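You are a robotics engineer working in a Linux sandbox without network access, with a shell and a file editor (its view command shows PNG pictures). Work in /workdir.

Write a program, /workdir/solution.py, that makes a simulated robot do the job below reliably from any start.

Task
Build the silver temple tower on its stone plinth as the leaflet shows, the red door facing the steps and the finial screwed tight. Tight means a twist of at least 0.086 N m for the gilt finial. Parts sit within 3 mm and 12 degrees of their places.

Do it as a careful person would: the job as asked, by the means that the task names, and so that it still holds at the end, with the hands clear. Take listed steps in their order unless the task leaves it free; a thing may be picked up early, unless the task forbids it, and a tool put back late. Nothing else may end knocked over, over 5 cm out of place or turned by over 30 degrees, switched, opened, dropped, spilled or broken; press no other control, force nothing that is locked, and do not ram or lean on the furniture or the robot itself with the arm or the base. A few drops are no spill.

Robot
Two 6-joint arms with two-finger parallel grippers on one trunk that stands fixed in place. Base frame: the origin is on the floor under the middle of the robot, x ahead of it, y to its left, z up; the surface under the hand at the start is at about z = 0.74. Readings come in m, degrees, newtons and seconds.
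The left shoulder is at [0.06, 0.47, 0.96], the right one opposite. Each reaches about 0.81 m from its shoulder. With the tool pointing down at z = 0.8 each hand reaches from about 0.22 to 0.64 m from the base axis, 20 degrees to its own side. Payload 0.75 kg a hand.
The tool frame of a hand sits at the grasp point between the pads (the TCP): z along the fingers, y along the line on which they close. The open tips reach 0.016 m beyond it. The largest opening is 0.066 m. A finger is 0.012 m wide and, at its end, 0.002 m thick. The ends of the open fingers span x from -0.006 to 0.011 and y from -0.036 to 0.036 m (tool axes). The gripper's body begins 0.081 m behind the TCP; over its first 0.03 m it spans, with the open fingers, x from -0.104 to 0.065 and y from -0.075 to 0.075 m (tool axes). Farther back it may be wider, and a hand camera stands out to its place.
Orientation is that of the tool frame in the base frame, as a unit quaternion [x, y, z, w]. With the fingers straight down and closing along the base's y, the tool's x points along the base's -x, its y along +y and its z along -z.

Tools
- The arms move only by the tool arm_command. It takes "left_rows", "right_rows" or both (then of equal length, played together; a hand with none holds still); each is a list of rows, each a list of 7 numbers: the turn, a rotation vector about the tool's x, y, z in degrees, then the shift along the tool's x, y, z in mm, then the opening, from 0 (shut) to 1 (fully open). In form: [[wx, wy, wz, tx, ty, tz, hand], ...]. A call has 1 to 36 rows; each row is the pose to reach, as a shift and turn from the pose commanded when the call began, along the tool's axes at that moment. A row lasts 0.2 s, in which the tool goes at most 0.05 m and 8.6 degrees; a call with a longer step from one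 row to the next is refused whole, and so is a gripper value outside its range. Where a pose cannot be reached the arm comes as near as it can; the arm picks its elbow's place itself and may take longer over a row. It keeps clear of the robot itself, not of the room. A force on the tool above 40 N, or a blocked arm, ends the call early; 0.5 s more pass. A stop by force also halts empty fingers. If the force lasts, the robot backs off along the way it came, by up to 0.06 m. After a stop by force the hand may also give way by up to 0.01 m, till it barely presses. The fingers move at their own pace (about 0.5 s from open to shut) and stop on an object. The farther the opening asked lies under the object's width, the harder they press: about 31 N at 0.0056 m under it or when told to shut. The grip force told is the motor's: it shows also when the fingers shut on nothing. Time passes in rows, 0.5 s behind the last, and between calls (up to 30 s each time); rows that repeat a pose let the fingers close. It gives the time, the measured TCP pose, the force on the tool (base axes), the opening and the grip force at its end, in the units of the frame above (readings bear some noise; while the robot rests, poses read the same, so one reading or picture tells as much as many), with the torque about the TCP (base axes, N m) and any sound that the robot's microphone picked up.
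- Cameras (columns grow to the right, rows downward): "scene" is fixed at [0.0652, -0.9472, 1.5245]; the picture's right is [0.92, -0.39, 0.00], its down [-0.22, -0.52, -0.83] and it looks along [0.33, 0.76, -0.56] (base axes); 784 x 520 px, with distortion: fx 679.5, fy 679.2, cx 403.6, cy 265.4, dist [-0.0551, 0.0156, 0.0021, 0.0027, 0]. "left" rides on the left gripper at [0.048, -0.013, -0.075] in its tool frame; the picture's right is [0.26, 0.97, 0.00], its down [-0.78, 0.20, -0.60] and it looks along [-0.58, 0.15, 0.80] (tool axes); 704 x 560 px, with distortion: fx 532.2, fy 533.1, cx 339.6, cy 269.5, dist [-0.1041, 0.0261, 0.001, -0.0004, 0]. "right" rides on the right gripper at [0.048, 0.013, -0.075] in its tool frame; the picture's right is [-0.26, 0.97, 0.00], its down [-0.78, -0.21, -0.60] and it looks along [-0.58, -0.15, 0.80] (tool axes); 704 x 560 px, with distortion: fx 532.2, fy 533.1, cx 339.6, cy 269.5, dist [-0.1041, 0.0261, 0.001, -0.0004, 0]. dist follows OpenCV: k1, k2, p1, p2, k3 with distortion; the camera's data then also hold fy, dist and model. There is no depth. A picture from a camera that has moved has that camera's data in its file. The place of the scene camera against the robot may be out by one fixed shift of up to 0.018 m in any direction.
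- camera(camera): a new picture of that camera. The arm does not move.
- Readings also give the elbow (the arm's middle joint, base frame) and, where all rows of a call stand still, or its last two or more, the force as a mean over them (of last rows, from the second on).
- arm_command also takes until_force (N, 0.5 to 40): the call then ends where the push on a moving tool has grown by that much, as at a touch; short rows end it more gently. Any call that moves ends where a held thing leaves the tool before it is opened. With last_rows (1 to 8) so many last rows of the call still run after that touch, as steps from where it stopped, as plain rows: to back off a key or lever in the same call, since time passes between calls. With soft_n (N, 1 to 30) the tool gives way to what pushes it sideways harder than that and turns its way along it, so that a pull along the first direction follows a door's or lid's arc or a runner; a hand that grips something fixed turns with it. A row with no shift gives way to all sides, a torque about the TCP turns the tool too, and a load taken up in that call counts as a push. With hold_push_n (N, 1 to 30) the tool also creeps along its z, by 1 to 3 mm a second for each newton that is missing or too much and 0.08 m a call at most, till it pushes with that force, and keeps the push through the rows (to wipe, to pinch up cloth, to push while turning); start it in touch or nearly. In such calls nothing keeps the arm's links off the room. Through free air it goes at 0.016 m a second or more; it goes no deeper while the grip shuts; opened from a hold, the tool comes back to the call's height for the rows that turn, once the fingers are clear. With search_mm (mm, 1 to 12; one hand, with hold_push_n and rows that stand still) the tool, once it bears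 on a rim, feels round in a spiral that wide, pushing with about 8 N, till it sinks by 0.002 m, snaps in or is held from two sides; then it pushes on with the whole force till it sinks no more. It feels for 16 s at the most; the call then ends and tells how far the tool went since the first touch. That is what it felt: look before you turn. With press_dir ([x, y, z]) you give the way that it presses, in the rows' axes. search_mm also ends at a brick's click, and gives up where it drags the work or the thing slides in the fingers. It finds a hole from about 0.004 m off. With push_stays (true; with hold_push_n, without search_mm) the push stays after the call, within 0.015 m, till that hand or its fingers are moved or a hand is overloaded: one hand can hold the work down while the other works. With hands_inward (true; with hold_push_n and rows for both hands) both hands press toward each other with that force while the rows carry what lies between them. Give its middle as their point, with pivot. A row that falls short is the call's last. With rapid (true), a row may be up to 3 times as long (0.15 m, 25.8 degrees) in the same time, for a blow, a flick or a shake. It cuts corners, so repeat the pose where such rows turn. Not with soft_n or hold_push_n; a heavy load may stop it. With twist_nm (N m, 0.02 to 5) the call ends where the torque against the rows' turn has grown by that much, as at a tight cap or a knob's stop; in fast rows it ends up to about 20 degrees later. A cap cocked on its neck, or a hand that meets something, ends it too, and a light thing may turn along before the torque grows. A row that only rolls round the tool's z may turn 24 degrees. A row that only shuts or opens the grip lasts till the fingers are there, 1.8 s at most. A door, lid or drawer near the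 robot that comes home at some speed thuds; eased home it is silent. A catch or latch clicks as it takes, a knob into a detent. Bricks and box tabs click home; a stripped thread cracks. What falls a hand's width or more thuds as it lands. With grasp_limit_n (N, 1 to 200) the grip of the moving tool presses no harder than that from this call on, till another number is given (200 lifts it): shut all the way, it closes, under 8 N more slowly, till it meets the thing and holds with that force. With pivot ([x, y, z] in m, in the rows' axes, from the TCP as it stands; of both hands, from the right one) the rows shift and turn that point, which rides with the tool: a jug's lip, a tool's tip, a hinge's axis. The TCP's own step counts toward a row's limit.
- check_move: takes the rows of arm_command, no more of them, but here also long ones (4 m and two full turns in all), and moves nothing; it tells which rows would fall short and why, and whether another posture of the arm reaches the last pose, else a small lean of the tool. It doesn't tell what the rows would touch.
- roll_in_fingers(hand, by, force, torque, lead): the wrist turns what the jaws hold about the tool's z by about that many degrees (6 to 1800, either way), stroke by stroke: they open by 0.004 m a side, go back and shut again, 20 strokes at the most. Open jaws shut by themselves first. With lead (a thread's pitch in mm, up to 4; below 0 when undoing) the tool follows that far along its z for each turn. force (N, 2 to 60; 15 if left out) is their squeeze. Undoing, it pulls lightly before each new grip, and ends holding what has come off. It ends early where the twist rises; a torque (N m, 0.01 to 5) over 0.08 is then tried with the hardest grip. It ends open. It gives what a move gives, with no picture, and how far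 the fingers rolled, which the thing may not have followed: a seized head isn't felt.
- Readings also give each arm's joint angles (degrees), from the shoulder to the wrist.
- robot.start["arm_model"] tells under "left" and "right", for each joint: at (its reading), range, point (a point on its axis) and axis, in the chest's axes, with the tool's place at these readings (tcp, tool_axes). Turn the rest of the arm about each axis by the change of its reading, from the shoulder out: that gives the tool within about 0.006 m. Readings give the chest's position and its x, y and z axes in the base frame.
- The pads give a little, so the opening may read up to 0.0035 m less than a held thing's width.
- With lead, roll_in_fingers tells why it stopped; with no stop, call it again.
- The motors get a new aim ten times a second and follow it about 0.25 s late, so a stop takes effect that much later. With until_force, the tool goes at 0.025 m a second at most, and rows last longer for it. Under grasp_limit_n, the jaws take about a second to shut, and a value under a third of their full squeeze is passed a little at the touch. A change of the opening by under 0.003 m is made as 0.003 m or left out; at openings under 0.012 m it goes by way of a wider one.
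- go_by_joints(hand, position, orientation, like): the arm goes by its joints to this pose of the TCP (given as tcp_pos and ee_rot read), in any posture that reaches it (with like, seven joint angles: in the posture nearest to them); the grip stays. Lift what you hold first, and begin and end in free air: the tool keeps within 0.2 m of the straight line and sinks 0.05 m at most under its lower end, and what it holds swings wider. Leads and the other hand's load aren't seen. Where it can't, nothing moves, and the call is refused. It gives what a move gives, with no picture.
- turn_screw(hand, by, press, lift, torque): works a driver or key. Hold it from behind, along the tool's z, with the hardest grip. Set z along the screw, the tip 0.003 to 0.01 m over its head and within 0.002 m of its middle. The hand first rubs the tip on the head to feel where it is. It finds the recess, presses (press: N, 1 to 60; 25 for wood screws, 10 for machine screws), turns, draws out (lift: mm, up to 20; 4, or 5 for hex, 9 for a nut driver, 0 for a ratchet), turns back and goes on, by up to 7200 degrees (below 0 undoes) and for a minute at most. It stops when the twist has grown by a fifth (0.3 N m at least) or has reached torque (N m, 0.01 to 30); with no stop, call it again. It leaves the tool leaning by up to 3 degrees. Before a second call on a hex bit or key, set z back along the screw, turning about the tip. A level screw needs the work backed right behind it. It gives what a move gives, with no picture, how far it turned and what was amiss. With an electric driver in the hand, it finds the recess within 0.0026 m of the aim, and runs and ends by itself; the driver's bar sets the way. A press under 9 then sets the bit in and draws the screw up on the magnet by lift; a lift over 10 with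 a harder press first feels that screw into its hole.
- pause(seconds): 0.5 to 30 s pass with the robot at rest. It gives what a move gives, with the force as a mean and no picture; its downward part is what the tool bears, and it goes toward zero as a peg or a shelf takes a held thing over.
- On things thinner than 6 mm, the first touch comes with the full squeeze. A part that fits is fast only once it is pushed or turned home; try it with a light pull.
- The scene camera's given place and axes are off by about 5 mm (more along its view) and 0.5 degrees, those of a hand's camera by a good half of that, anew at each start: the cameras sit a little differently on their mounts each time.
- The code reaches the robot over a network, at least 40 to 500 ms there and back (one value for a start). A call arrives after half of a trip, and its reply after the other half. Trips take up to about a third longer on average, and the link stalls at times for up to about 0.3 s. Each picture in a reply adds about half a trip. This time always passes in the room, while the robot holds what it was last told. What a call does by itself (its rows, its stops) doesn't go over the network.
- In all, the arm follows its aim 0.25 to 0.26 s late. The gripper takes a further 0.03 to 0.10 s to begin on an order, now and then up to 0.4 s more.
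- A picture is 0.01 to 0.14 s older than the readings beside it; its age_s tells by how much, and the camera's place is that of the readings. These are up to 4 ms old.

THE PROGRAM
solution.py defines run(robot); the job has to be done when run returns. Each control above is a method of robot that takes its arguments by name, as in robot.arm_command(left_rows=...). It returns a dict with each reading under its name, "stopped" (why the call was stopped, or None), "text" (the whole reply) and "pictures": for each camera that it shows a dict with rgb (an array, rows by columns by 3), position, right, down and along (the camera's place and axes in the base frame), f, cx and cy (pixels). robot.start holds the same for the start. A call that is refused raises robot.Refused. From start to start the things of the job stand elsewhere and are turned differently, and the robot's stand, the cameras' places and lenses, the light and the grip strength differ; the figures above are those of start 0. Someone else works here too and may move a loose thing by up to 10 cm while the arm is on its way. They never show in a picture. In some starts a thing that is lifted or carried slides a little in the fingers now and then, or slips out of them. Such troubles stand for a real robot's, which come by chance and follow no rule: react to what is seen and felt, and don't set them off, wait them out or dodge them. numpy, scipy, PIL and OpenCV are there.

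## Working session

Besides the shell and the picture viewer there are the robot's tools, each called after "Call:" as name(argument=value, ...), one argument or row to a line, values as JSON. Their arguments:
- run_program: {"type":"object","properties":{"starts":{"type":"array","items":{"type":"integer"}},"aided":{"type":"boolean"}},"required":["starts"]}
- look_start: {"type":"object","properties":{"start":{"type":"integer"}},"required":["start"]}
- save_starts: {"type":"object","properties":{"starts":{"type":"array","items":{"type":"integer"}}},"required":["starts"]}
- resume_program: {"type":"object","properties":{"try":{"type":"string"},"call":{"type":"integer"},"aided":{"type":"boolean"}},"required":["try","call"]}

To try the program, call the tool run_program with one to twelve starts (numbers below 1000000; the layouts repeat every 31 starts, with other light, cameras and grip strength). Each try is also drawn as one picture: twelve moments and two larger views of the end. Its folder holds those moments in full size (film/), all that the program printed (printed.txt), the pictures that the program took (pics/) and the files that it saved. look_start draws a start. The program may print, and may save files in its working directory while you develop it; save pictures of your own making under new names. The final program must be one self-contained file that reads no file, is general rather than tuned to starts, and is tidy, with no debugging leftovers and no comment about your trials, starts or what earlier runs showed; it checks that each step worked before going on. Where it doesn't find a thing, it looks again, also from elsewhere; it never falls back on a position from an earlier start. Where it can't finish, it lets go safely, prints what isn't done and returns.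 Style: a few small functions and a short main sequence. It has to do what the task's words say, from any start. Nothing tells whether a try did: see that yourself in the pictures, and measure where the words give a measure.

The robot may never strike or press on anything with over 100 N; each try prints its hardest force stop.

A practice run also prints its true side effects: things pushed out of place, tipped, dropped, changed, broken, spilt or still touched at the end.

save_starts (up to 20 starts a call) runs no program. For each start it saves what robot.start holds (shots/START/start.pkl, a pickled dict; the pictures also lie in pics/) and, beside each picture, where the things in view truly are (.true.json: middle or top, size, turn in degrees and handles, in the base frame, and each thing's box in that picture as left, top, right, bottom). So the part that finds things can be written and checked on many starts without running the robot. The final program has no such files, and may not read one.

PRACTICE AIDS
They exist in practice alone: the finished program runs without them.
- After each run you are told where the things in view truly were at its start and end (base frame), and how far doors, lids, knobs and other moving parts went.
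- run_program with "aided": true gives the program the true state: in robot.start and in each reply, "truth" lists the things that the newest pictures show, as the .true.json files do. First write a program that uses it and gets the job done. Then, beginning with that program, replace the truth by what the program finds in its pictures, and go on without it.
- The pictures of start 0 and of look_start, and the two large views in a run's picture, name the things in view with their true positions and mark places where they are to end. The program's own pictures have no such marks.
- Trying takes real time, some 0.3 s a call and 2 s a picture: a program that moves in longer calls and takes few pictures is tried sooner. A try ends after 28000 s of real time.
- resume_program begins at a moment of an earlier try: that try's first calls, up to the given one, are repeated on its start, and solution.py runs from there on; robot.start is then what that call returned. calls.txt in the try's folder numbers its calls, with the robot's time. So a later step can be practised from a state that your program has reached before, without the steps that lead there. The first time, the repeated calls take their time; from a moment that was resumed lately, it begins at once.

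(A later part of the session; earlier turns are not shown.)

```bash
cd /workdir; cat src/k_finial.py src/l_plinth.py src/z_main.py; cat dbg.py; cat off.py; cat plantest.py; cat pt.sh ps.sh st.py lg.py tt.py show.py
```

```text
# ---------------------------------------------------------------- screwing the finial tight

def wrist_over(arm, point, height, roll):
    """Joints that have the hand upright over the point, its wrist rolled by this much against the thread's sense."""
    joints = arm.joints_for(shift(*point[:2], TABLE + height) @ pointing(0, 0))
    return np.r_[joints[:5], -roll * SENSE[arm.side][5]]


def grip_finial(bench, arm):
    """Rolls the open hand back, sighting the finial from two sides on the way, and grips it low down."""
    pose, views = bench.plinth @ shift(z=bench.level() + 0.002), []
    arm.set_grip(AJAR)
    for roll in (0, STROKE / 2):
        arm.roll(wrist_over(arm, pose[:, 3], GRIP_HEIGHT, roll), 23)
        views.append(arm.look())
    pose, quality = FINIAL.fit(views, pose, [0.001, 0.001, 0.001, 0, 0, 0], 3)
    note('finial on stud', (between(bench.plinth @ shift(z=bench.level()), pose) * 1e3)[:3].round(1), round(quality, 2), (arm.tool()[:3, 3] - pose[:3, 3]).round(4))
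    if quality < CRISP:
        raise Mishap("the finial is not on the stud")
    bench.plinth[:2, 3] = pose[:2, 3]
    arm.settle(arm.tool(wrist_over(arm, pose[:, 3], GRIP_HEIGHT, STROKE / 2)), 0.0006, 5)
    arm.set_grip(0)
    check_grip(arm, FINIAL, 2 * FINIAL.half)


def stroke(bench, arm, friction):
    """Turns the finial on, in short steps once it bears on the crown block; tells whether it has got tight."""
    roll, twists = STROKE / 2, [0] * 8
    while roll > -STROKE / 2 and min(twists[-8:]) < BEARING:
        roll = max(roll - (40 if twists[-1] < BEARING and roll < STROKE / 2 else 12), -STROKE / 2)
        twists.append(arm.roll(wrist_over(arm, bench.plinth[:, 3], GRIP_HEIGHT - 0.003, roll), 10.5) - friction)
        check_grip(arm, FINIAL, 2 * FINIAL.half)
        if np.mean(twists[-2:]) > 1.45 * TIGHT or np.mean(twists[-6:]) > 1.2 * TIGHT:
            note('tight', np.round(twists[8:], 2), round(arm.tool()[2, 3] - TABLE, 4))
            return True
    note('turned', np.round(twists[8:], 2), round(arm.tool()[2, 3] - TABLE, 4))
    return False


def tighten(bench):
    """Measures the friction of the empty wrist, then screws the finial down stroke by stroke."""
    rod = bench.plinth[:, 3]
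    arm = max(bench.arms, key=lambda arm: leeway(wrist_over(arm, rod, GRIP_HEIGHT, 0)))
    bench.travel(arm, wrist_over(arm, rod, GRIP_HEIGHT + 0.04, 0))
    arm.glide(arm.tool(wrist_over(arm, rod, GRIP_HEIGHT, 0)))
    friction = np.mean([arm.roll(wrist_over(arm, rod, GRIP_HEIGHT, -roll), 10.5) for roll in range(15, 100, 15)])
    note('friction', round(friction, 3))
    for _ in range(14):
        grip_finial(bench, arm)
        if stroke(bench, arm, friction):
            bench.tight = True
            return
    raise Mishap("the finial does not get tight")

# ---------------------------------------------------------------- bringing the plinth within reach

def shoulder_gap(bench, points):
    return np.min([norm(points[..., :2] - arm.shoulder[:2, 3], axis=-1) for arm in bench.arms], 0)


def sweep_gap(bench, step, points):
    """How far the points lie from the area that the plinth sweeps in this step."""
    corners = footprint(bench.plinth)[:, :2]
    outline = cv2.convexHull(np.vstack([corners, corners + step]).astype(np.float32))
    return np.array([-cv2.pointPolygonTest(outline, point[:2], True) for point in points])


def in_the_way(bench, step):
    gaps = sweep_gap(bench, step, [thing.middle() for thing in bench.things])
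    return [thing for thing, gap in zip(bench.things, gaps) if gap < thing.shape.half * 1.4 + 0.012 and step.any()]


def cut_off(bench, step):
    """How many things no hand could take once the whole tower stands where this step leads."""
    future = copy.copy(bench)
    future.plinth, future.todo = shift(*step) @ bench.plinth, [FINIAL]
    heights, moved = Heights(future, *bench.things), in_the_way(bench, step)
    return sum(not any(takeable(heights, thing, [Move(*pair, thing.pose) for pair in holds(bench, thing, tilts)], askew)
                       for tilts, askew in ((TABLE_TILTS[:2], False), (TABLE_TILTS, True)))
               for thing in bench.things if thing not in moved)


def rod_grips(bench, heights, step):
    way = shift(*np.linspace(0, step, 5).T) @ bench.plinth
    for skew, tilt, turn, arm in itertools.product((0, 8, -8), (45, 50, 40, 36), (0, 90, 180, 270), bench.arms):
        hand = shift(z=0.065) @ pointing(turn + skew, tilt) @ shift(z=-0.006)
        if heights.ease(arm, way @ hand, 0.04, ABOVE - 0.05).all():
            yield Move(arm, hand, way[-1])


def plan_slide(bench):
    """The shortest free slide after which a hand can stand upright over the rod and no part is cut off."""
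    steps = np.mgrid[-16:17, -16:17].reshape(2, -1).T * 0.0125
    ends, heights = shift(*steps.T) @ bench.plinth, Heights(bench, *bench.things, tower=False)
    steps = steps[(shoulder_gap(bench, ends[..., 3]) < REACH - 0.01 * steps.any(1))
                  & ((heights.under(carry(ends, footprint(np.eye(4))), 0.01).max(1) < TABLE + TRACE / 2) | ~steps.any(1))]
    plans = []
    for step in sorted(steps, key=lambda step: norm(step) + 0.04 * len(in_the_way(bench, step))):
        move = next(rod_grips(bench, heights, step), None) if step.any() else None
        if move or not step.any():
            plans.append((cut_off(bench, step), step, move))
            if plans[-1][0] == 0 or len(plans) > 60:
                break
    if not plans:
        raise Mishap("the plinth cannot be brought within reach")
    return min(plans, key=lambda plan: plan[0])[1:]


def slide_plinth(bench):
    """Clears the way, takes the rod low down and slides the plinth along the table."""
    step, move = plan_slide(bench)
    bench.placed = move is None
    if bench.placed:
        return
    note('slide', step.round(2), move.arm.side, [thing.shape.name for thing in in_the_way(bench, step)])
    for thing in in_the_way(bench, step)[:1]:
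        margin = thing.shape.half * 1.4 + 0.035
        return carry_out(bench, thing, aside(bench, thing, lambda poses: (
            (sweep_gap(bench, step, poses[..., 3]) > margin) & (shoulder_gap(bench, poses[..., 3]) < 0.6))))
    arm, lift = move.arm, shift(z=ABOVE - 0.05)
    bench.travel(arm, arm.joints_for(lift @ bench.plinth @ move.hand))
    grasp = refit(SLAB, arm.look(), bench.plinth) @ move.hand
    arm.set_grip(0.04)
    arm.settle(lift @ grasp, 0.001, 3)
    arm.glide(grasp)
    arm.settle(grasp, 0.001, 3)
    arm.set_grip(0)
    check_grip(arm, ROD, 2 * ROD.half)
    arm.glide(shift(*step) @ grasp, 0.006)
    note('slid', (between(shift(*step) @ grasp, arm.tool()) * [1e3, 1e3, 1e3, 1, 1, 1]).round(1))
    pose = arm.tool() @ inv(move.hand)
    bench.plinth = standing(*carry(pose, [UP * 0.065])[0, :2], yaw_of(pose))
    arm.follow([arm.joints])
    arm.set_grip(0.04)
    arm.glide(lift @ bench.plinth @ move.hand, 0.02)
    arm.set_grip(WIDEST)
    inspect(bench)
    bench.placed = shoulder_gap(bench, bench.plinth[:3, 3]) < REACH


# ---------------------------------------------------------------- the job

def carry_out(bench, thing, move):
    note('MOVE', thing.shape.name, move.arm.side, 'tilt', round(np.degrees(np.arccos(-(thing.pose @ move.hand)[2, 2]))), move.skew, thing.middle().round(3), '->', move.goal[:3, 3].round(3))
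    pick(bench, thing, move)
    if move.goal[2, 3] < TABLE + 0.02:
        set_down(bench, move.arm, move.goal)
    else:
        thread(bench, move.arm, move.goal)


def next_part(bench):
    """Takes the part whose turn it is one move farther."""
    things = [thing for thing in bench.things if thing.shape is bench.todo[0]]
    if not things:
        raise Mishap(f"the {bench.todo[0].name} is not to be seen")
    thing = min(things, key=lambda thing: norm(thing.middle() - bench.plinth[:3, 3]))
    if thing.shape is SHRINE and not thing.door_known:
        find_door(bench, thing)
    if thing.shape is SHRINE and not thing.door_known:
        move = aside(bench, thing, lambda poses: shoulder_gap(bench, poses[..., 3]) < 0.45)
    else:
        move = toward_rod(bench, thing)
    carry_out(bench, thing, move)


def put_back(bench, arm):
    """Leaves a held part on the rod if it is threaded already, or else where it was taken from."""
    x, y, z = (inv(bench.plinth) @ arm.tool() @ arm.held.pose)[:3, 3]
    if np.hypot(x, y) < 0.005 and z < ROD.height - 0.005:
        arm.glide(shift(z=bench.level() + 0.001 - z) @ arm.tool(), 0.008)
    else:
        arm.glide(shift(z=ABOVE + 0.01 - z if np.hypot(x, y) < 0.08 else 0.02) @ arm.tool())
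        set_down(bench, arm, arm.origin)


def free_hands(bench):
    """After a mishap, gets the hands empty and up from the table; everything is then looked over again."""
    for arm in bench.arms:
        arm.anchor()
        if arm.held and arm.opening > 0.004:
            put_back(bench, arm)
        arm.held = None
        arm.set_grip(min(max(arm.opening + 0.014, AJAR), WIDEST))
        tool = arm.tool(arm.goal)
        rise = bench.summit() + TABLE + 0.04 - tool[2, 3]
        if rise > 0:
            near = norm((tool - bench.plinth)[:2, 3]) < 0.04
            arm.glide(lifted(tool, arm.grip, rise if near else min(rise, HOVER)), 0.02)
        arm.set_grip(WIDEST)
    bench.todo = bench.todo or [FINIAL]
    bench.upset = bench.surveyed = False


def advance(bench):
    if bench.upset:
        free_hands(bench)
    elif not bench.surveyed:
        survey(bench)
    elif not bench.placed and bench.level() < 0.05:
        slide_plinth(bench)
    elif bench.todo:
        next_part(bench)
    else:
        tighten(bench)


def begin(bench):
    for arm in bench.arms:
        arm.glide(shift(z=max(1.09 - arm.tool()[2, 3], 0.001)) @ arm.tool(), 0.03)
    for arm in bench.arms:
        arm.anchor()
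        arm.follow([REST], learn=True)


def work(bench):
    """Advances the job step by step; after a mishap it starts afresh from what is then to be seen."""
    mishaps = 0
    for _ in range(150):
        try:
            advance(bench)
        except (Mishap, bench.robot.Refused) as mishap:
            print(f"Trying again, as {mishap}.")
            bench.upset, mishaps = True, mishaps + 1
        if bench.tight or mishaps > 8:
            return


def withdraw(bench):
    try:
        free_hands(bench)
        bench.travel(bench.arms[0], REST)
    except (Mishap, bench.robot.Refused) as mishap:
        print(f"The arms are not back at rest, as {mishap}.")


def run(robot):
    bench = Bench(robot)
    begin(bench)
    work(bench)
    missing = [f"the {shape.name} is not on the tower" for shape in bench.todo] + ["the finial is not tight"]
    withdraw(bench)
    print("The tower is built and the finial is tight." if bench.tight else f"Not done: {', '.join(missing)}.")

# ======== debug layer ========
import pickle, time, traceback
np.set_printoptions(precision=4, suppress=True, linewidth=170)
LOG=[]; TAG=['']
class Spy:
    def __init__(s,r): s.r=r; s.start=r.start; s.Refused=r.Refused; s.n=0; s.truth=r.start.get('truth'); LOG.append(('start',{k:v for k,v in r.start.items() if k!='pictures'},{c:{k:v for k,v in p.items() if k!='rgb'} for c,p in (r.start.get("pictures") or {}).items()}))
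    def __getattr__(s,name):
        def f(**kw):
            rep=getattr(s.r,name)(**kw); s.n+=1; s.last=rep
            if rep.get('truth'): s.truth=rep['truth']
            if rep.get('stopped'): print('  [call %d %s stopped: %s]'%(s.n,name,rep['stopped']))
            LOG.append((name,s.n,kw,{k:v for k,v in rep.items() if k!='pictures'},{c:{k:v for k,v in p.items() if k!='rgb'} for c,p in (rep.get('pictures') or {}).items()}))
            return rep
        return f
def dump(): pickle.dump(LOG,open('log.pkl','wb'))
"""offline helpers: load the current source and replay logged pictures"""
import glob,pickle,sys,types,os,time
import numpy as np,cv2
sys.modules['sol']=sol=types.ModuleType('sol')
exec(compile(''.join(open(f).read() for f in sorted(glob.glob('/workdir/src/*.py'))),'sol','exec'),sol.__dict__)
sol.note=lambda *a: print('   ',*a)
from sol import *
from mont import mont
from tr import truth
np.set_printoptions(precision=4,suppress=True,linewidth=170)
class Fake: pass
def load(d):
    """arms, {call:View}, log"""
    L=pickle.load(open(d+'/log.pkl','rb')); r=Fake(); r.start=dict(L[0][1],pictures=L[0][2])
    arms={s:Arm(r,s) for s in('left','right')}; V={}; names=sorted(glob.glob(d+'/pics/*_left.png')+glob.glob(d+'/pics/*_right.png'),key=lambda f:int(f.split('/')[-1].split('_')[0]))[-sum(l[0]=='camera' and l[2]['camera']!='scene' for l in L[1:]):]; k=0
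    for l in L[1:]:
        if l[0]=='camera' and l[2]['camera']=='scene': pass
        elif l[0]=='camera':
            s=l[2]['camera']; p=dict(l[4][s],rgb=cv2.imread(names[k])[...,::-1].copy()); V[l[1]]=View(arms[s],p); V[l[1]].truth=l[3].get('truth'); V[l[1]].file=names[k]; k+=1
        elif l[0]=='note': pass
        else:
            for a in arms.values(): a.read(l[3])
    return list(arms.values()),V,L
def draw(v,items=(),crop=None,scale=1,mask=False):
    im=cv2.resize(np.ascontiguousarray(v.rgb[...,::-1]),None,fx=scale,fy=scale,interpolation=cv2.INTER_CUBIC)
    if mask:
        cv2.drawContours(im,cv2.findContours(cv2.resize(v.open,None,fx=scale,fy=scale).astype(np.uint8),cv2.RETR_LIST,cv2.CHAIN_APPROX_SIMPLE)[0],-1,(255,0,255),1)
    for sh,pose in items:
        E=sh.edges; rays=carry(inv(pose),[v.eye])-E[:,:3]; a,b=(rays*E[:,6:9]).sum(-1)>0,(rays*E[:,9:12]).sum(-1)>0; w=(a^b)+(a&b)*E[:,12]
        for u in (v.project(carry(pose,E[w>0,:3]))+.5)*scale-.5: cv2.circle(im,tuple((u*16).astype(int).tolist()),14,(0,255,0),-1,cv2.LINE_AA,4)
    if crop is not None:
        c=(v.project(np.array(crop[0]))+.5)*scale; im=cv2.getRectSubPix(im,(crop[1],crop[1]),tuple(map(float,c)))
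    return im
import re
def surveyed(d):
    """Bench with cached calibration/things, and the 18 survey views"""
    arms,V,L=load(d); vs=list(V.values())[:18]; r=Fake(); r.start=dict(L[0][1],pictures=L[0][2]); B=Bench(r); B.arms=arms
    F,TH,P=pickle.load(open('/workdir/sv.pkl','rb'))[d]; K={k.name:k for k in TOWER}
    for a,f in zip(arms,F): a.fault=f
    for v in vs: v.place()
    B.things=[Thing(K[n],p) for n,p in TH if n in K]; B.plinth=P; B.T=truth(int(re.search(r'start(\d+)',d)[1])%31)
    return B,vs
SV=['runs/010_start0','runs/014_start9']+sorted(glob.glob('runs/015_*'))
def full(d):
    """calibrated views of a tdbg run, and its states"""
    arms,V,L=load(d); S=pickle.load(open(d+'/states.pkl','rb')); last=S[max(S)]
    for a,s in zip(arms,last['arms']): a.fault=s['fault']
    for v in V.values(): v.place()
    return arms,V,L,S
"""kinematic dry run of the planner on true layouts"""
from off import *
import tr
K={k.name:k for k in TOWER}
def bench_for(i):
    r=Fake(); r.start=tr.start(i); B=Bench(r)
    for t in truth(i):
        n=t['name'].replace('silver ','').replace('gilt ',''); c=t['centre']
        if n in K and n!=t['name']: B.things.append(Thing(K[n],standing(*c[:2],t['yaw']),True))
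        if n=='finial': B.things.append(Thing(FINIAL,standing(*c[:2],t['yaw'],TABLE+.009)@spin(1,90)@shift(z=-.018)))
        if n=='stone plinth': B.plinth=standing(*c[:2],t['yaw'])@shift(y=.009)
    B.surveyed=True; P=np.array([t.middle() for t in B.things]); st=[t['centre'] for t in truth(i) if 'red polish' in t['name']]
    if st: edge,seam=st[0][0]-.059,st[0][1]+.066
    else: edge=max(e for e in(.15,.2,.25) if e<P[:,0].min()-.02); seam=min([e for e in(-.254,-.304,-.354,-.404) if e<P[:,1].min()-.012][:1] or [-.404])
    x,y=PLANE[...,0],PLANE[...,1]; ours=np.zeros(x.shape,np.uint8)
    for c in [t.corners() for t in B.things]+[footprint(B.plinth)]: paint(ours,c,1)
    foreign=((y>seam+.74)&(x>edge+.215)&(x<edge+.37))|((y>seam+.775)&(x>edge+.04))|((y<seam-.035)&(x>edge+.03)&(x<edge+.15))|((y<seam-.08)&(x>edge+.16))|(x>edge+.44)
    od=cv2.dilate(ours,disc(.016))>0; foreign&=~od
    for t in B.things: foreign&=norm(PLANE-t.middle(),axis=-1)>.05
    B.ground=(TABLE+np.where(foreign,np.maximum((x-x[ours>0].max()-.015)*1.4,.058),((((x<edge)|(y<seam))&~od)|(x<.2))*TRACE)).astype(np.float32)
    if os.path.exists('ground/%d.npy'%i): B.ground=np.load('ground/%d.npy'%i)
    for a in B.arms: a.goal=a.aim=a.joints=REST
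    return B
def follow(s,path,stride=0,learn=False): s.goal=s.aim=s.joints=path[-1]
Arm.follow=follow; Arm.set_grip=lambda s,w:setattr(s,'grip',w); Arm.look=lambda s:True
sol.refit=lambda sh,v,p:p if v else 1/0; sol.check_grip=lambda *a:0; sol.check_hold=lambda a:0
def thread(B,a,goal):
    B.travel(a,a.joints_for(tool_over(a,goal,ABOVE))); a.held=None; a.grip=WIDEST; B.todo=B.todo[1:]; inspect(B)
sol.thread=sol.screw_on=thread
def diag(B,i):
    H=Heights(B); im=cv2.cvtColor(np.clip((H.map-TABLE)*2500+40,0,255).astype(np.uint8),cv2.COLOR_GRAY2BGR)
    th=min([t for t in B.things if t.shape is B.todo[0]],key=lambda t:norm(t.middle()-B.plinth[:3,3])); H=Heights(B,th)
    for p in free_poses(H,th): cv2.circle(im,tuple(map(int,cells(p[:3,3])[::-1])),1,(0,200,0),-1)
    cv2.circle(im,tuple(map(int,cells(th.middle())[::-1])),12,(0,0,255),1)
    for a in B.arms: cv2.circle(im,(int((a.shoulder[1,3]+.52)/CELL),-30),272,(255,100,0),1)
    im=np.ascontiguousarray(im[::-1,::-1]); cv2.putText(im,str(i)+' '+th.shape.name,(5,20),0,.6,(0,0,255),2); cv2.imwrite('v/f%02d.png'%i,im)
    msg=''
    for a in B.arms:
        az=yaw_of(th.pose@spin(1,-90))+np.array([0,180]) if th.lying() else yaw_of(th.pose)+np.arange(0,360,90)
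        E=np.array([[H.ease(a,(th.pose@hold(th,z,t))[None],th.opening())[0] for z in az] for t in TABLE_TILTS]); msg+=' %s:%d'%(a.side,(E>0).sum())
    print('   diag',th.middle().round(2),msg)
for i in map(int,sys.argv[1:]):
    B=bench_for(i); out=[]; t0=time.time()
    def note(*a):
        if a[0]=='slide': out.append('[%s %s %d]'%(a[1],a[2][0],len(a[3])))
        if a[0]=='MOVE': out.append(a[1].split()[0][:3]+a[2][0].upper()+str(a[4])+('s%d'%a[5] if a[5] else '')+('' if a[-1][2]>.76 else '*'))
    sol.note=note
    try:
        while B.todo and len(out)<60: advance(B)
    except Exception as e: diag(B,i); out.append('FAIL '+repr(e)); import traceback; isinstance(e,Mishap) or traceback.print_exc(limit=-2)
    print(i,'%.0fs'%(time.time()-t0),'relays',sum('*' in o for o in out),' '.join(out),flush=True)
export OMP_NUM_THREADS=1; cd /workdir; rm -f v/f[0-9]*.png; L=${@:-$(seq 0 30)}
echo $L | tr ' ' '\n' | xargs -P2 -n1 python3 plantest.py > v/p1.txt 2>&1
cat /workdir/v/p1.txt | sed -E 's/ [a-z]{3}[LR](37|40|33)( |$)/ . /g;s/ [a-z]{3}[LR](37|40|33)( |$)/ . /g;s/\. //g'
"""st.py runprefix : stats from notes"""
import sys,glob,re,numpy as np
np.set_printoptions(precision=2,suppress=True,linewidth=200)
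Q={}; 
for f in sorted(glob.glob('runs/%s*/notes.txt'%sys.argv[1])):
    st=f.split('start')[1].split('/')[0]; part=''; out=[]; nd=0
    for l in open(f):
        w=l.split()
        if len(w)<2 or not w[0].isdigit(): continue
        if w[1]=='MOVE': part=w[2]; nd=0
        nums=lambda: [float(x) for x in re.findall(r'-?\d+\.?\d*',l[l.rindex('['):])]
        if w[1] in('rod','held','sits','refit'):
            k=w[1]+(' '+w[2] if w[1] in('sits','refit') and w[2] in('plinth','shrine','finial') else ' fin' if part=='finial' and w[1] in ('rod','held') else ''); Q.setdefault(k,[]).append((float(w[-1]),st,w[0]))
        if w[1]=='rod' and np.hypot(*nums()[:2])>1.6: out.append('%s rod %s %s'%(w[0],part,nums()))
        if w[1]=='held' and (np.abs(nums()[:3]).max()>2.6 or np.abs(nums()[3:6]).max()>3.5): out.append('%s held %s %s'%(w[0],part,nums()))
        if w[1]=='sink' and w[2]=='0.214':
            nd+=1
            if nd>1: out.append('%s dab%d %s'%(w[0],nd,part))
        if w[1]=='at' and np.abs(nums()[:3]).max()>2.2: out.append('%s grasp %s %s'%(w[0],part,nums()[:3]))
    print(st,' | '.join(out))
for k,v in Q.items():
    v.sort(); print(k,len(v),'med',v[len(v)//2][0],' '.join('%.2f@%s:%s'%x for x in v[:9]))
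"""lg.py run from to : compact log"""
import sys,pickle,glob,numpy as np
np.set_printoptions(precision=4,suppress=True,linewidth=200)
L=pickle.load(open(glob.glob('runs/'+sys.argv[1])[0]+'/log.pkl','rb'))
side='left'
for l in L[1:]:
    if int(sys.argv[2])<=l[1]<=int(sys.argv[3]):
        kw,r=l[2],l[3]
        side=kw.get('hand') or kw.get('camera') or ('left' if 'left_rows' in kw else 'right' if 'right_rows' in kw else side)
        if l[0]=='camera': print(l[1],'camera'); continue
        rows=kw.get(side+'_rows'); o={k:v for k,v in kw.items() if 'rows' not in k and k not in('hand','position','orientation','like')}
        print(l[1],l[0][:8],side[0],(len(rows),np.round(rows[-1],1).tolist()) if rows else '',o or '','t',r['time_s'],'p',r[side+'_tcp_pos'],'q',np.delete(r[side+'_joint angles'],2).tolist(),'F',r[side+'_force'],'T',r[side+'_wrist_torque'],'op',r[side+'_opening'],r[side+'_grasp_force'],r.get('heard') or '',(r['stopped'] or '')[:60],r.get('fingers rolled',''),r.get('strokes',''))
"""tt.py run name from to : truth history"""
import sys,pickle,glob
L=pickle.load(open(glob.glob('runs/'+sys.argv[1])[0]+'/log.pkl','rb')); last={}
for l in L[1:]:
    if int(sys.argv[3])<=l[1]<=int(sys.argv[4]) and l[0]=='camera':
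        for n in sys.argv[2].split(','):
            s=[(t['centre'],t['yaw'],t['tilt']) for t in l[3].get('truth') or [] if n in t['name']]
            if s and s!=last.get(n): last[n]=s; print(l[1],n,*s)
"""show.py scale cols run:call ... -> v/a.png (raw pictures by call number)"""
import sys,pickle,glob,cv2,numpy as np
sc,cols=float(sys.argv[1]),int(sys.argv[2]); ims=[]
for a in sys.argv[3:]:
    d,cs=a.split(':'); d=glob.glob('runs/'+d)[0]; L=pickle.load(open(d+'/log.pkl','rb')); names=sorted(glob.glob(d+'/pics/*_left.png')+glob.glob(d+'/pics/*_right.png'),key=lambda f:int(f.split('/')[-1].split('_')[0])); cams=[l[1] for l in L[1:] if l[0]=='camera' and l[2]['camera']!='scene']; names=names[len(names)-len(cams):]
    for c in cs.split(','):
        k=max(i for i,x in enumerate(cams) if x<=int(c)); im=cv2.resize(cv2.imread(names[k]),None,fx=sc,fy=sc,interpolation=cv2.INTER_AREA); cv2.putText(im,d[5:]+':'+str(cams[k]),(4,16),0,.5,(0,255,0),1); ims.append(im)
ims+=[ims[0]*0]*(-len(ims)%cols); cv2.imwrite('v/a.png',np.vstack([np.hstack(ims[k:k+cols]) for k in range(0,len(ims),cols)]))
```

View /workdir/start0/pics/000_scene.png

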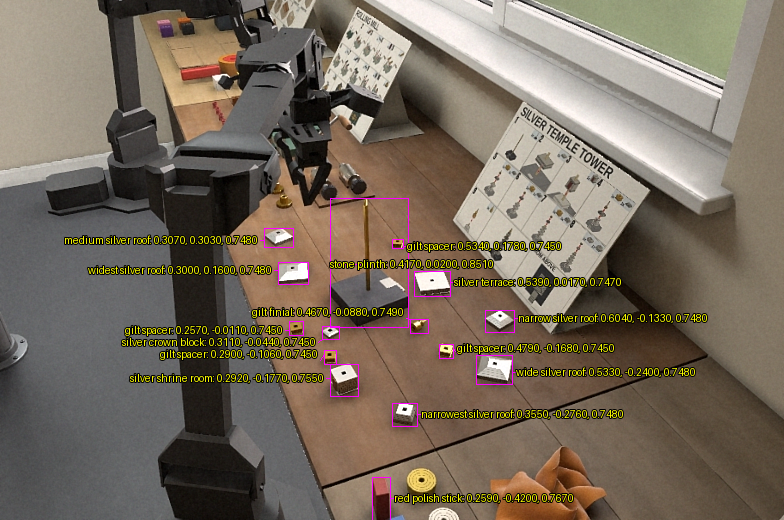

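```bash
cd /workdir; ls runs | tail -20; cat runs/025_start128/notes.txt | head -150
```

```text
018_start28
018_start5
019_start0
020_start0
021_start0
022_start0
023_start0
024_start0
025_start125
025_start126
025_start127
025_start128
025_start129
025_start130
025_start131
025_start132
025_start133
025_start134
025_start135
025_start136
  44 plinth [(array([0.0047, 0.0067]), array([ 0.496, -0.044]), np.float64(0.73)), (array([-0.0103,  0.0054]), array([ 0.172, -0.356]), np.float64(-0.4)), (array([-0.0104,  0.0119]), array([0.16 , 0.408]), np.float64(-0.69))]
  44 finial [(array([0.2649, 0.0634]), np.float64(2.89)), (array([0.2679, 0.0689]), np.float64(1.93)), (array([0.3529, 0.4461]), np.float64(1.27))]
  44 found 13 of 13 plinth [ 0.501 -0.037] 94
  44 slide [-0.06 -0.06] right []
  48 refit plinth [1.4 0.6 0.  0.  0.  0.1] 0.33
  58 slid [-0.7  1.5  1.1 -0.3  0.   0.3]
  64 refit plinth [ 2.9  1.5  0.   0.   0.  -0.4] 0.42
  64 MOVE terrace right tilt 37 0 [ 0.577 -0.205  0.747] -> [ 0.437 -0.095  0.768]
  66 refit terrace [-0.3  0.1  0.   0.   0.  -0.1] 1.96
  74 at grasp [ 0.4 -0.3  0.4  0.   0.2  0.2]
  77 held [ 1.5 -0.1 -0.6 -0.   0.   0. ] 1.64
  80 held [ 0.1  0.  -0.1  0.  -0.1  0. ] 1.46
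  82 held [-0.1  0.   0.1 -0.   0.4 -0. ] 1.5
  82 rod [0.028 0.048] [-0.061 -0.022] [ 1.  -0.5] 0.85
  88 held [ 0.  0. -0. -0. -0. -0.] 1.57
  96 sink 0.214 [ 0.4 -1.  -1.  -0.   0.2 -0.2]
 101 sink 0.2 [ 0.3 -0.2 -0.6 -0.3  0.  -0.2]
 102 sink 0.171 [ 0.5 -0.4 -1.5  0.1 -0.  -0. ]
 103 sink 0.142 [ 0.4 -0.3 -1.8 -0.1 -0.2  0. ]
 104 sink 0.114 [ 0.9  0.  -1.   0.  -0.1  0. ]
 105 sink 0.085 [ 0.6  0.3 -1.6  0.2 -0.4 -0.1]
 106 sink 0.056 [ 0.7  0.  -1.4  0.1  0.   0.2]
 107 sink 0.027 [ 1.4 -1.   1.  -0.5 -0.4  0.2]
 112 refit plinth [0.6 0.9 0.  0.  0.  0.2] 0.45
 112 sits terrace [-0.8 -1.2  0.   0.   0.  -0.2] 1.29
 116 refit shrine room [-0.6  0.5  0.   0.   0.   0.6] 1.16
 116 door 2 -0.0 -121
 118 refit shrine room [-0.3  0.8  0.   0.   0.  -1.4] 1.1
 118 door 3 -0.02 -33
 121 refit shrine room [-0.7  0.3  0.   0.   0.  -0.5] 1.09
 121 door 1 0.63 148
 121 MOVE shrine room right tilt 40 0 [0.381 0.11  0.755] -> [ 0.437 -0.095  0.782]
 126 refit shrine room [ 0.7 -0.   0.   0.   0.   0.1] 1.54
 133 at grasp [-3.4 -0.3  1.4 -0.1 -0.3 -0.2]
 136 held [-0.2 -3.2  3.2 -0.4  0.   0. ] 1.51
 139 held [ 0.  -0.1  0.  -0.1 -0.  -0. ] 1.41
 141 held [ 0.  -0.  -0.2  0.1 -0.  -0. ] 1.67
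 141 rod [-0.034  0.029] [ 0.023 -0.009] [ 0.4 -0.7] 1.36
 146 held [-0.   0.   0.1  0.   0.   0. ] 1.62
 155 sink 0.214 [-0.7 -0.5 -4.9  0.1 -0.  -0.3]
 163 sink 0.2 [-0.  -0.7  2.1 -0.3 -0.   0.3]
 164 sink 0.168 [ 0.  -0.7  1.  -0.   0.1  0.2]
 165 sink 0.136 [ 0.2 -0.8  0.8 -0.1  0.   0.3]
 166 sink 0.105 [-0.1 -0.6  2.9 -0.1 -0.   0.1]
 167 sink 0.073 [-0.2 -0.7  2.3 -0.3 -0.1  0.2]
 168 sink 0.041 [ 0.  -0.2  1.9 -0.1  0.1  0.4]
 173 refit plinth [0.6 0.1 0.  0.  0.  0.4] 0.51
 173 sits shrine room [-1.4  0.3 -0.8  0.   0.   1. ] 0.2
 173 MOVE widest roof left tilt 40 0 [0.47  0.187 0.748] -> [ 0.438 -0.095  0.812]
 178 refit widest roof [ 0.2 -0.3  0.   0.   0.   0. ] 1.21
 186 at grasp [ 0.5 -0.4  0.8 -0.  -0.  -0.1]
 189 held [-1.1 -1.   0.7 -0.  -0.6 -0. ] 0.86
 189 Trying again, as the rod cannot be seen past the part.
 249 plinth [(array([0.006, 0.   ]), array([ 0.432, -0.096]), np.float64(0.6)), (array([ 0.0055, -0.0088]), array([0.684, 0.124]), np.float64(-0.22)), (array([-0.0094, -0.0063]), array([ 0.172, -0.352]), np.float64(-0.41))]
 249 finial [(array([0.2648, 0.0632]), np.float64(2.92)), (array([0.2683, 0.0685]), np.float64(1.91)), (array([0.3529, 0.4465]), np.float64(1.23))]
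 249 found 11 of 11 plinth [ 0.438 -0.096] 94
 249 MOVE widest roof left tilt 40 0 [0.47  0.188 0.748] -> [ 0.438 -0.096  0.812]
 253 refit widest roof [0.3 0.8 0.  0.  0.  0.1] 1.33
 263 at grasp [ 0.3  0.1  0.8 -0.1 -0.  -0.2]
 266 held [ 0.7  0.9 -3.  -0.   1.1 -0. ] 0.9
 266 Trying again, as the rod cannot be seen past the part.
 324 plinth [(array([0.006 , 0.0001]), array([ 0.432, -0.096]), np.float64(0.6)), (array([ 0.0052, -0.0092]), array([0.684, 0.124]), np.float64(-0.27)), (array([-0.013 ,  0.0084]), array([ 0.172, -0.356]), np.float64(-0.36))]
 324 finial [(array([0.2647, 0.0633]), np.float64(2.9)), (array([0.2677, 0.0689]), np.float64(2.04)), (array([0.3525, 0.4461]), np.float64(1.27))]
 324 found 11 of 11 plinth [ 0.438 -0.096] 94
 324 MOVE widest roof left tilt 40 0 [0.47  0.186 0.748] -> [ 0.438 -0.096  0.812]
 329 refit widest roof [ 0.5 -0.4  0.   0.   0.   0.1] 1.18
 333 at grasp [-1.  -0.2  0.7  0.1 -0.2  0. ]
 336 held [ 0.1 -1.   1.6  0.  -0.5  0. ] 0.88
 336 Trying again, as the rod cannot be seen past the part.
 393 plinth [(array([0.006, 0.   ]), array([ 0.432, -0.096]), np.float64(0.6)), (array([ 0.0066, -0.0085]), array([0.684, 0.124]), np.float64(-0.24)), (array([0.0042, 0.0019]), array([0.496, 0.468]), np.float64(0.14))]
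 393 finial [(array([0.2648, 0.0634]), np.float64(3.08)), (array([0.2681, 0.0688]), np.float64(2.24)), (array([0.3527, 0.4461]), np.float64(1.24))]
 393 found 11 of 11 plinth [ 0.438 -0.096] 94
 393 MOVE widest roof left tilt 40 0 [0.47  0.187 0.748] -> [ 0.438 -0.096  0.812]
 397 refit widest roof [0.2 0.9 0.  0.  0.  0. ] 1.31
 408 at grasp [ 2.2 -1.9 -3.   0.6 -0.   0.2]
 411 held [-0.2  0.9 -3.1 -0.   1.4  0. ] 0.8
 411 Trying again, as the rod cannot be seen past the part.
 468 plinth [(array([ 0.0059, -0.    ]), array([ 0.432, -0.096]), np.float64(0.6)), (array([ 0.0062, -0.0086]), array([0.684, 0.124]), np.float64(-0.22)), (array([-0.0093, -0.0098]), array([ 0.172, -0.356]), np.float64(-0.37))]
 468 finial [(array([0.2646, 0.0633]), np.float64(2.84)), (array([0.2679, 0.0687]), np.float64(1.95)), (array([0.3523, 0.4461]), np.float64(1.27))]
 468 found 11 of 11 plinth [ 0.438 -0.096] 94
 468 MOVE widest roof left tilt 40 0 [0.471 0.187 0.748] -> [ 0.438 -0.096  0.812]
 473 refit widest roof [ 0.3 -0.3  0.   0.   0.   0.1] 1.18
 484 at grasp [-0.8  3.3 -2.7 -0.6 -0.4 -0.2]
 487 held [ 3.  -1.  -1.1 -0.  -1.4  0. ] 0.74
 488   [call 488 arm_command stopped: stopped in row 16 (left hand): the held thing left the tool; the commanded pose is now the measured one]
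 488 Trying again, as stopped in row 16 (left hand): the held thing left the tool; the commanded pose is now the measured one.
 539 plinth [(array([ 0.0059, -0.    ]), array([ 0.432, -0.096]), np.float64(0.61)), (array([ 0.0055, -0.0087]), array([0.684, 0.124]), np.float64(-0.24)), (array([-0.0097, -0.0113]), array([ 0.172, -0.356]), np.float64(-0.39))]
 539 finial [(array([0.2646, 0.0633]), np.float64(2.88)), (array([0.2683, 0.0689]), np.float64(2.0)), (array([0.3523, 0.4463]), np.float64(1.36))]
 539 found 11 of 11 plinth [ 0.438 -0.096] 94
 539 MOVE widest roof left tilt 20 0 [0.492 0.046 0.748] -> [0.495 0.055 0.74 ]
 544 refit widest roof [-0.5 -0.4  0.   0.   0.  -0.2] 1.36
 556 at grasp [ 0.9 -0.1  0.7 -0.   0.1 -0.5]
 567 MOVE widest roof left tilt 40 0 [0.495 0.055 0.748] -> [ 0.438 -0.096  0.812]
 569 refit widest roof [ 0.8  1.6  0.   0.   0.  -0.4] 1.27
 577 at grasp [ 0.6 -0.1 -1.  -0.2 -0.   0.5]
 580 held [ 0.   0.8 -0.8  0.   1.4  0. ] 0.67
 580 Trying again, as the rod cannot be seen past the part.
 639 plinth [(array([0.0061, 0.    ]), array([ 0.432, -0.096]), np.float64(0.6)), (array([ 0.0169, -0.0116]), array([0.684, 0.128]), np.float64(-0.05)), (array([-0.0096, -0.0066]), array([ 0.172, -0.36 ]), np.float64(-0.42))]
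 639 finial [(array([0.2647, 0.0632]), np.float64(2.83)), (array([0.2681, 0.0687]), np.float64(1.93)), (array([0.3525, 0.4461]), np.float64(1.32))]
 639 found 11 of 11 plinth [ 0.438 -0.096] 94
 639 MOVE widest roof left tilt 40 0 [0.495 0.056 0.748] -> [ 0.438 -0.096  0.812]
 644 refit widest roof [-0.   0.5  0.   0.   0.  -0.4] 1.27
 651 at grasp [ 0.9 -0.5 -0.4  0.1 -0.2  0.3]
 654 held [ 0.5  0.9  0.1  0.   0.9 -0. ] 0.9
 654 Trying again, as the rod cannot be seen past the part.
 712 plinth [(array([0.006, 0.   ]), array([ 0.432, -0.096]), np.float64(0.61)), (array([ 0.006 , -0.0086]), array([0.684, 0.124]), np.float64(-0.22)), (array([-0.0094, -0.0056]), array([ 0.172, -0.36 ]), np.float64(-0.39))]
 712 finial [(array([0.2646, 0.0633]), np.float64(2.87)), (array([0.2679, 0.0687]), np.float64(2.0)), (array([0.352 , 0.4464]), np.float64(1.28))]
 712 found 11 of 11 plinth [ 0.438 -0.096] 94
 712 MOVE widest roof left tilt 40 0 [0.495 0.055 0.748] -> [ 0.438 -0.096  0.812]
 717 refit widest roof [ 0.1  0.5  0.   0.   0.  -0.6] 1.31
 724 at grasp [-0.9  0.   1.6  0.2  0.1 -0.5]
 727 held [ 0.2  0.9  2.5 -0.   1.3  0. ] 0.93
 727 Trying again, as the rod cannot be seen past the part.
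 787 plinth [(array([ 0.0059, -0.    ]), array([ 0.432, -0.096]), np.float64(0.61)), (array([-0.0097, -0.0098]), array([ 0.172, -0.356]), np.float64(-0.38)), (array([ 0.0064, -0.0088]), array([0.684, 0.124]), np.float64(-0.21))]
 787 finial [(array([0.2646, 0.0633]), np.float64(2.86)), (array([0.2679, 0.0689]), np.float64(1.97)), (array([0.352 , 0.4467]), np.float64(1.56))]
 787 found 11 of 11 plinth [ 0.438 -0.096] 94
 787 MOVE widest roof left tilt 40 0 [0.495 0.055 0.748] -> [ 0.438 -0.096  0.812]
 792 refit widest roof [ 0.   0.7  0.   0.   0.  -0.4] 1.29
 803 at grasp [-1.8 -0.7  0.9 -0.3 -0.5 -0.1]
 806 held [-1.2  0.9  2.5 -0.   1.4  0. ] 0.94
 809 held [ 0.   0.   0.  -0.  -0.1 -0. ] 0.86
 811 held [-0.   0.  -0.1 -0.  -0.1 -0. ] 0.9
 811 rod [-0.052  0.019] [-0.061  0.022] [ 0.7 -0.3] 0.71
 819 held [ 0.   0.   0.1  0.  -0.  -0. ] 0.93
 824 sink 0.214 [ 1.1  2.  -3.   0.2 -0.2  0.1]
 832 sink 0.2 [ 0.5  1.3 -0.9  0.1 -0.2 -0.3]
 833 sink 0.168 [ 0.5  1.1  0.5  0.1 -0.1 -0.2]
 834 sink 0.136 [-0.4  1.   1.   0.2 -0.1 -0. ]
 835 sink 0.103 [-0.6  0.9  1.5  0.2 -0.2 -0.1]
 836 sink 0.071 [-0.5  1.4  1.7  0.4 -0.1 -0.5]
 841 refit plinth [-0.1  1.1  0.   0.   0.   0.4] 0.65
 841 sits widest roof [ 0.2 -0.8  0.9  0.   0.  -1.2] 1.21
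 841 MOVE spacer left tilt 40 0 [0.451 0.112 0.746] -> [ 0.438 -0.096  0.829]
 845 refit spacer [-0.1 -0.4  0.   0.   0.  -0.1] 1.71
 851 at grasp [ 0.6  0.1 -0.5  0.1 -0.  -0.4]
 854 held [-0.6 -0.8 -0.4 -0.  -1.   0. ] 1.44
 859 held [-0.   0.  -3.3 -0.   0.2  0. ] 1.26
 861 held [ 0.1 -0.   0.1  0.  -0.6 -0. ] 0.71
 861 rod [0.034 0.029] [-0.045  0.   ] [1.1 0.1] 0.52
 867 held [-0.  -0.   0.  -0.   0.1 -0. ] 0.82
 872   [call 872 arm_command stopped: stopped in row 4 (left hand): the force on the tool passed its limit at 40 N (the readings are from after the stop); the commanded pose is now the measured one]
 877 sink 0.214 [ 0.6 -0.1 -6.6 -0.5  0.4  0.1]
 886 sink 0.2 [ 2.8 -0.4 -5.2 -0.1 -0.1 -0. ]
 887 sink 0.172 [ -0.2  -1.1 -15.4  -0.5   0.5   0.2]
 888 sink 0.144 [-0.1 -0.7 -0.7 -0.  -0.2  0.1]
 890 sink 0.116 [-0.2 -0.5 -3.4 -0.2 -0.2  0. ]
 892 sink 0.088 [ 1.4 -0.6  0.6 -0.1 -0.5 -0.1]
 897 refit plinth [-0.4  0.9  0.   0.   0.   0.1] 0.64
 897 sits spacer [ 0.1 -0.8 -0.5  0.   0.  -1.5] 0.86
 897 MOVE wide roof right tilt 37 0 [ 0.374 -0.214  0.748] -> [ 0.438 -0.097  0.84 ]
```

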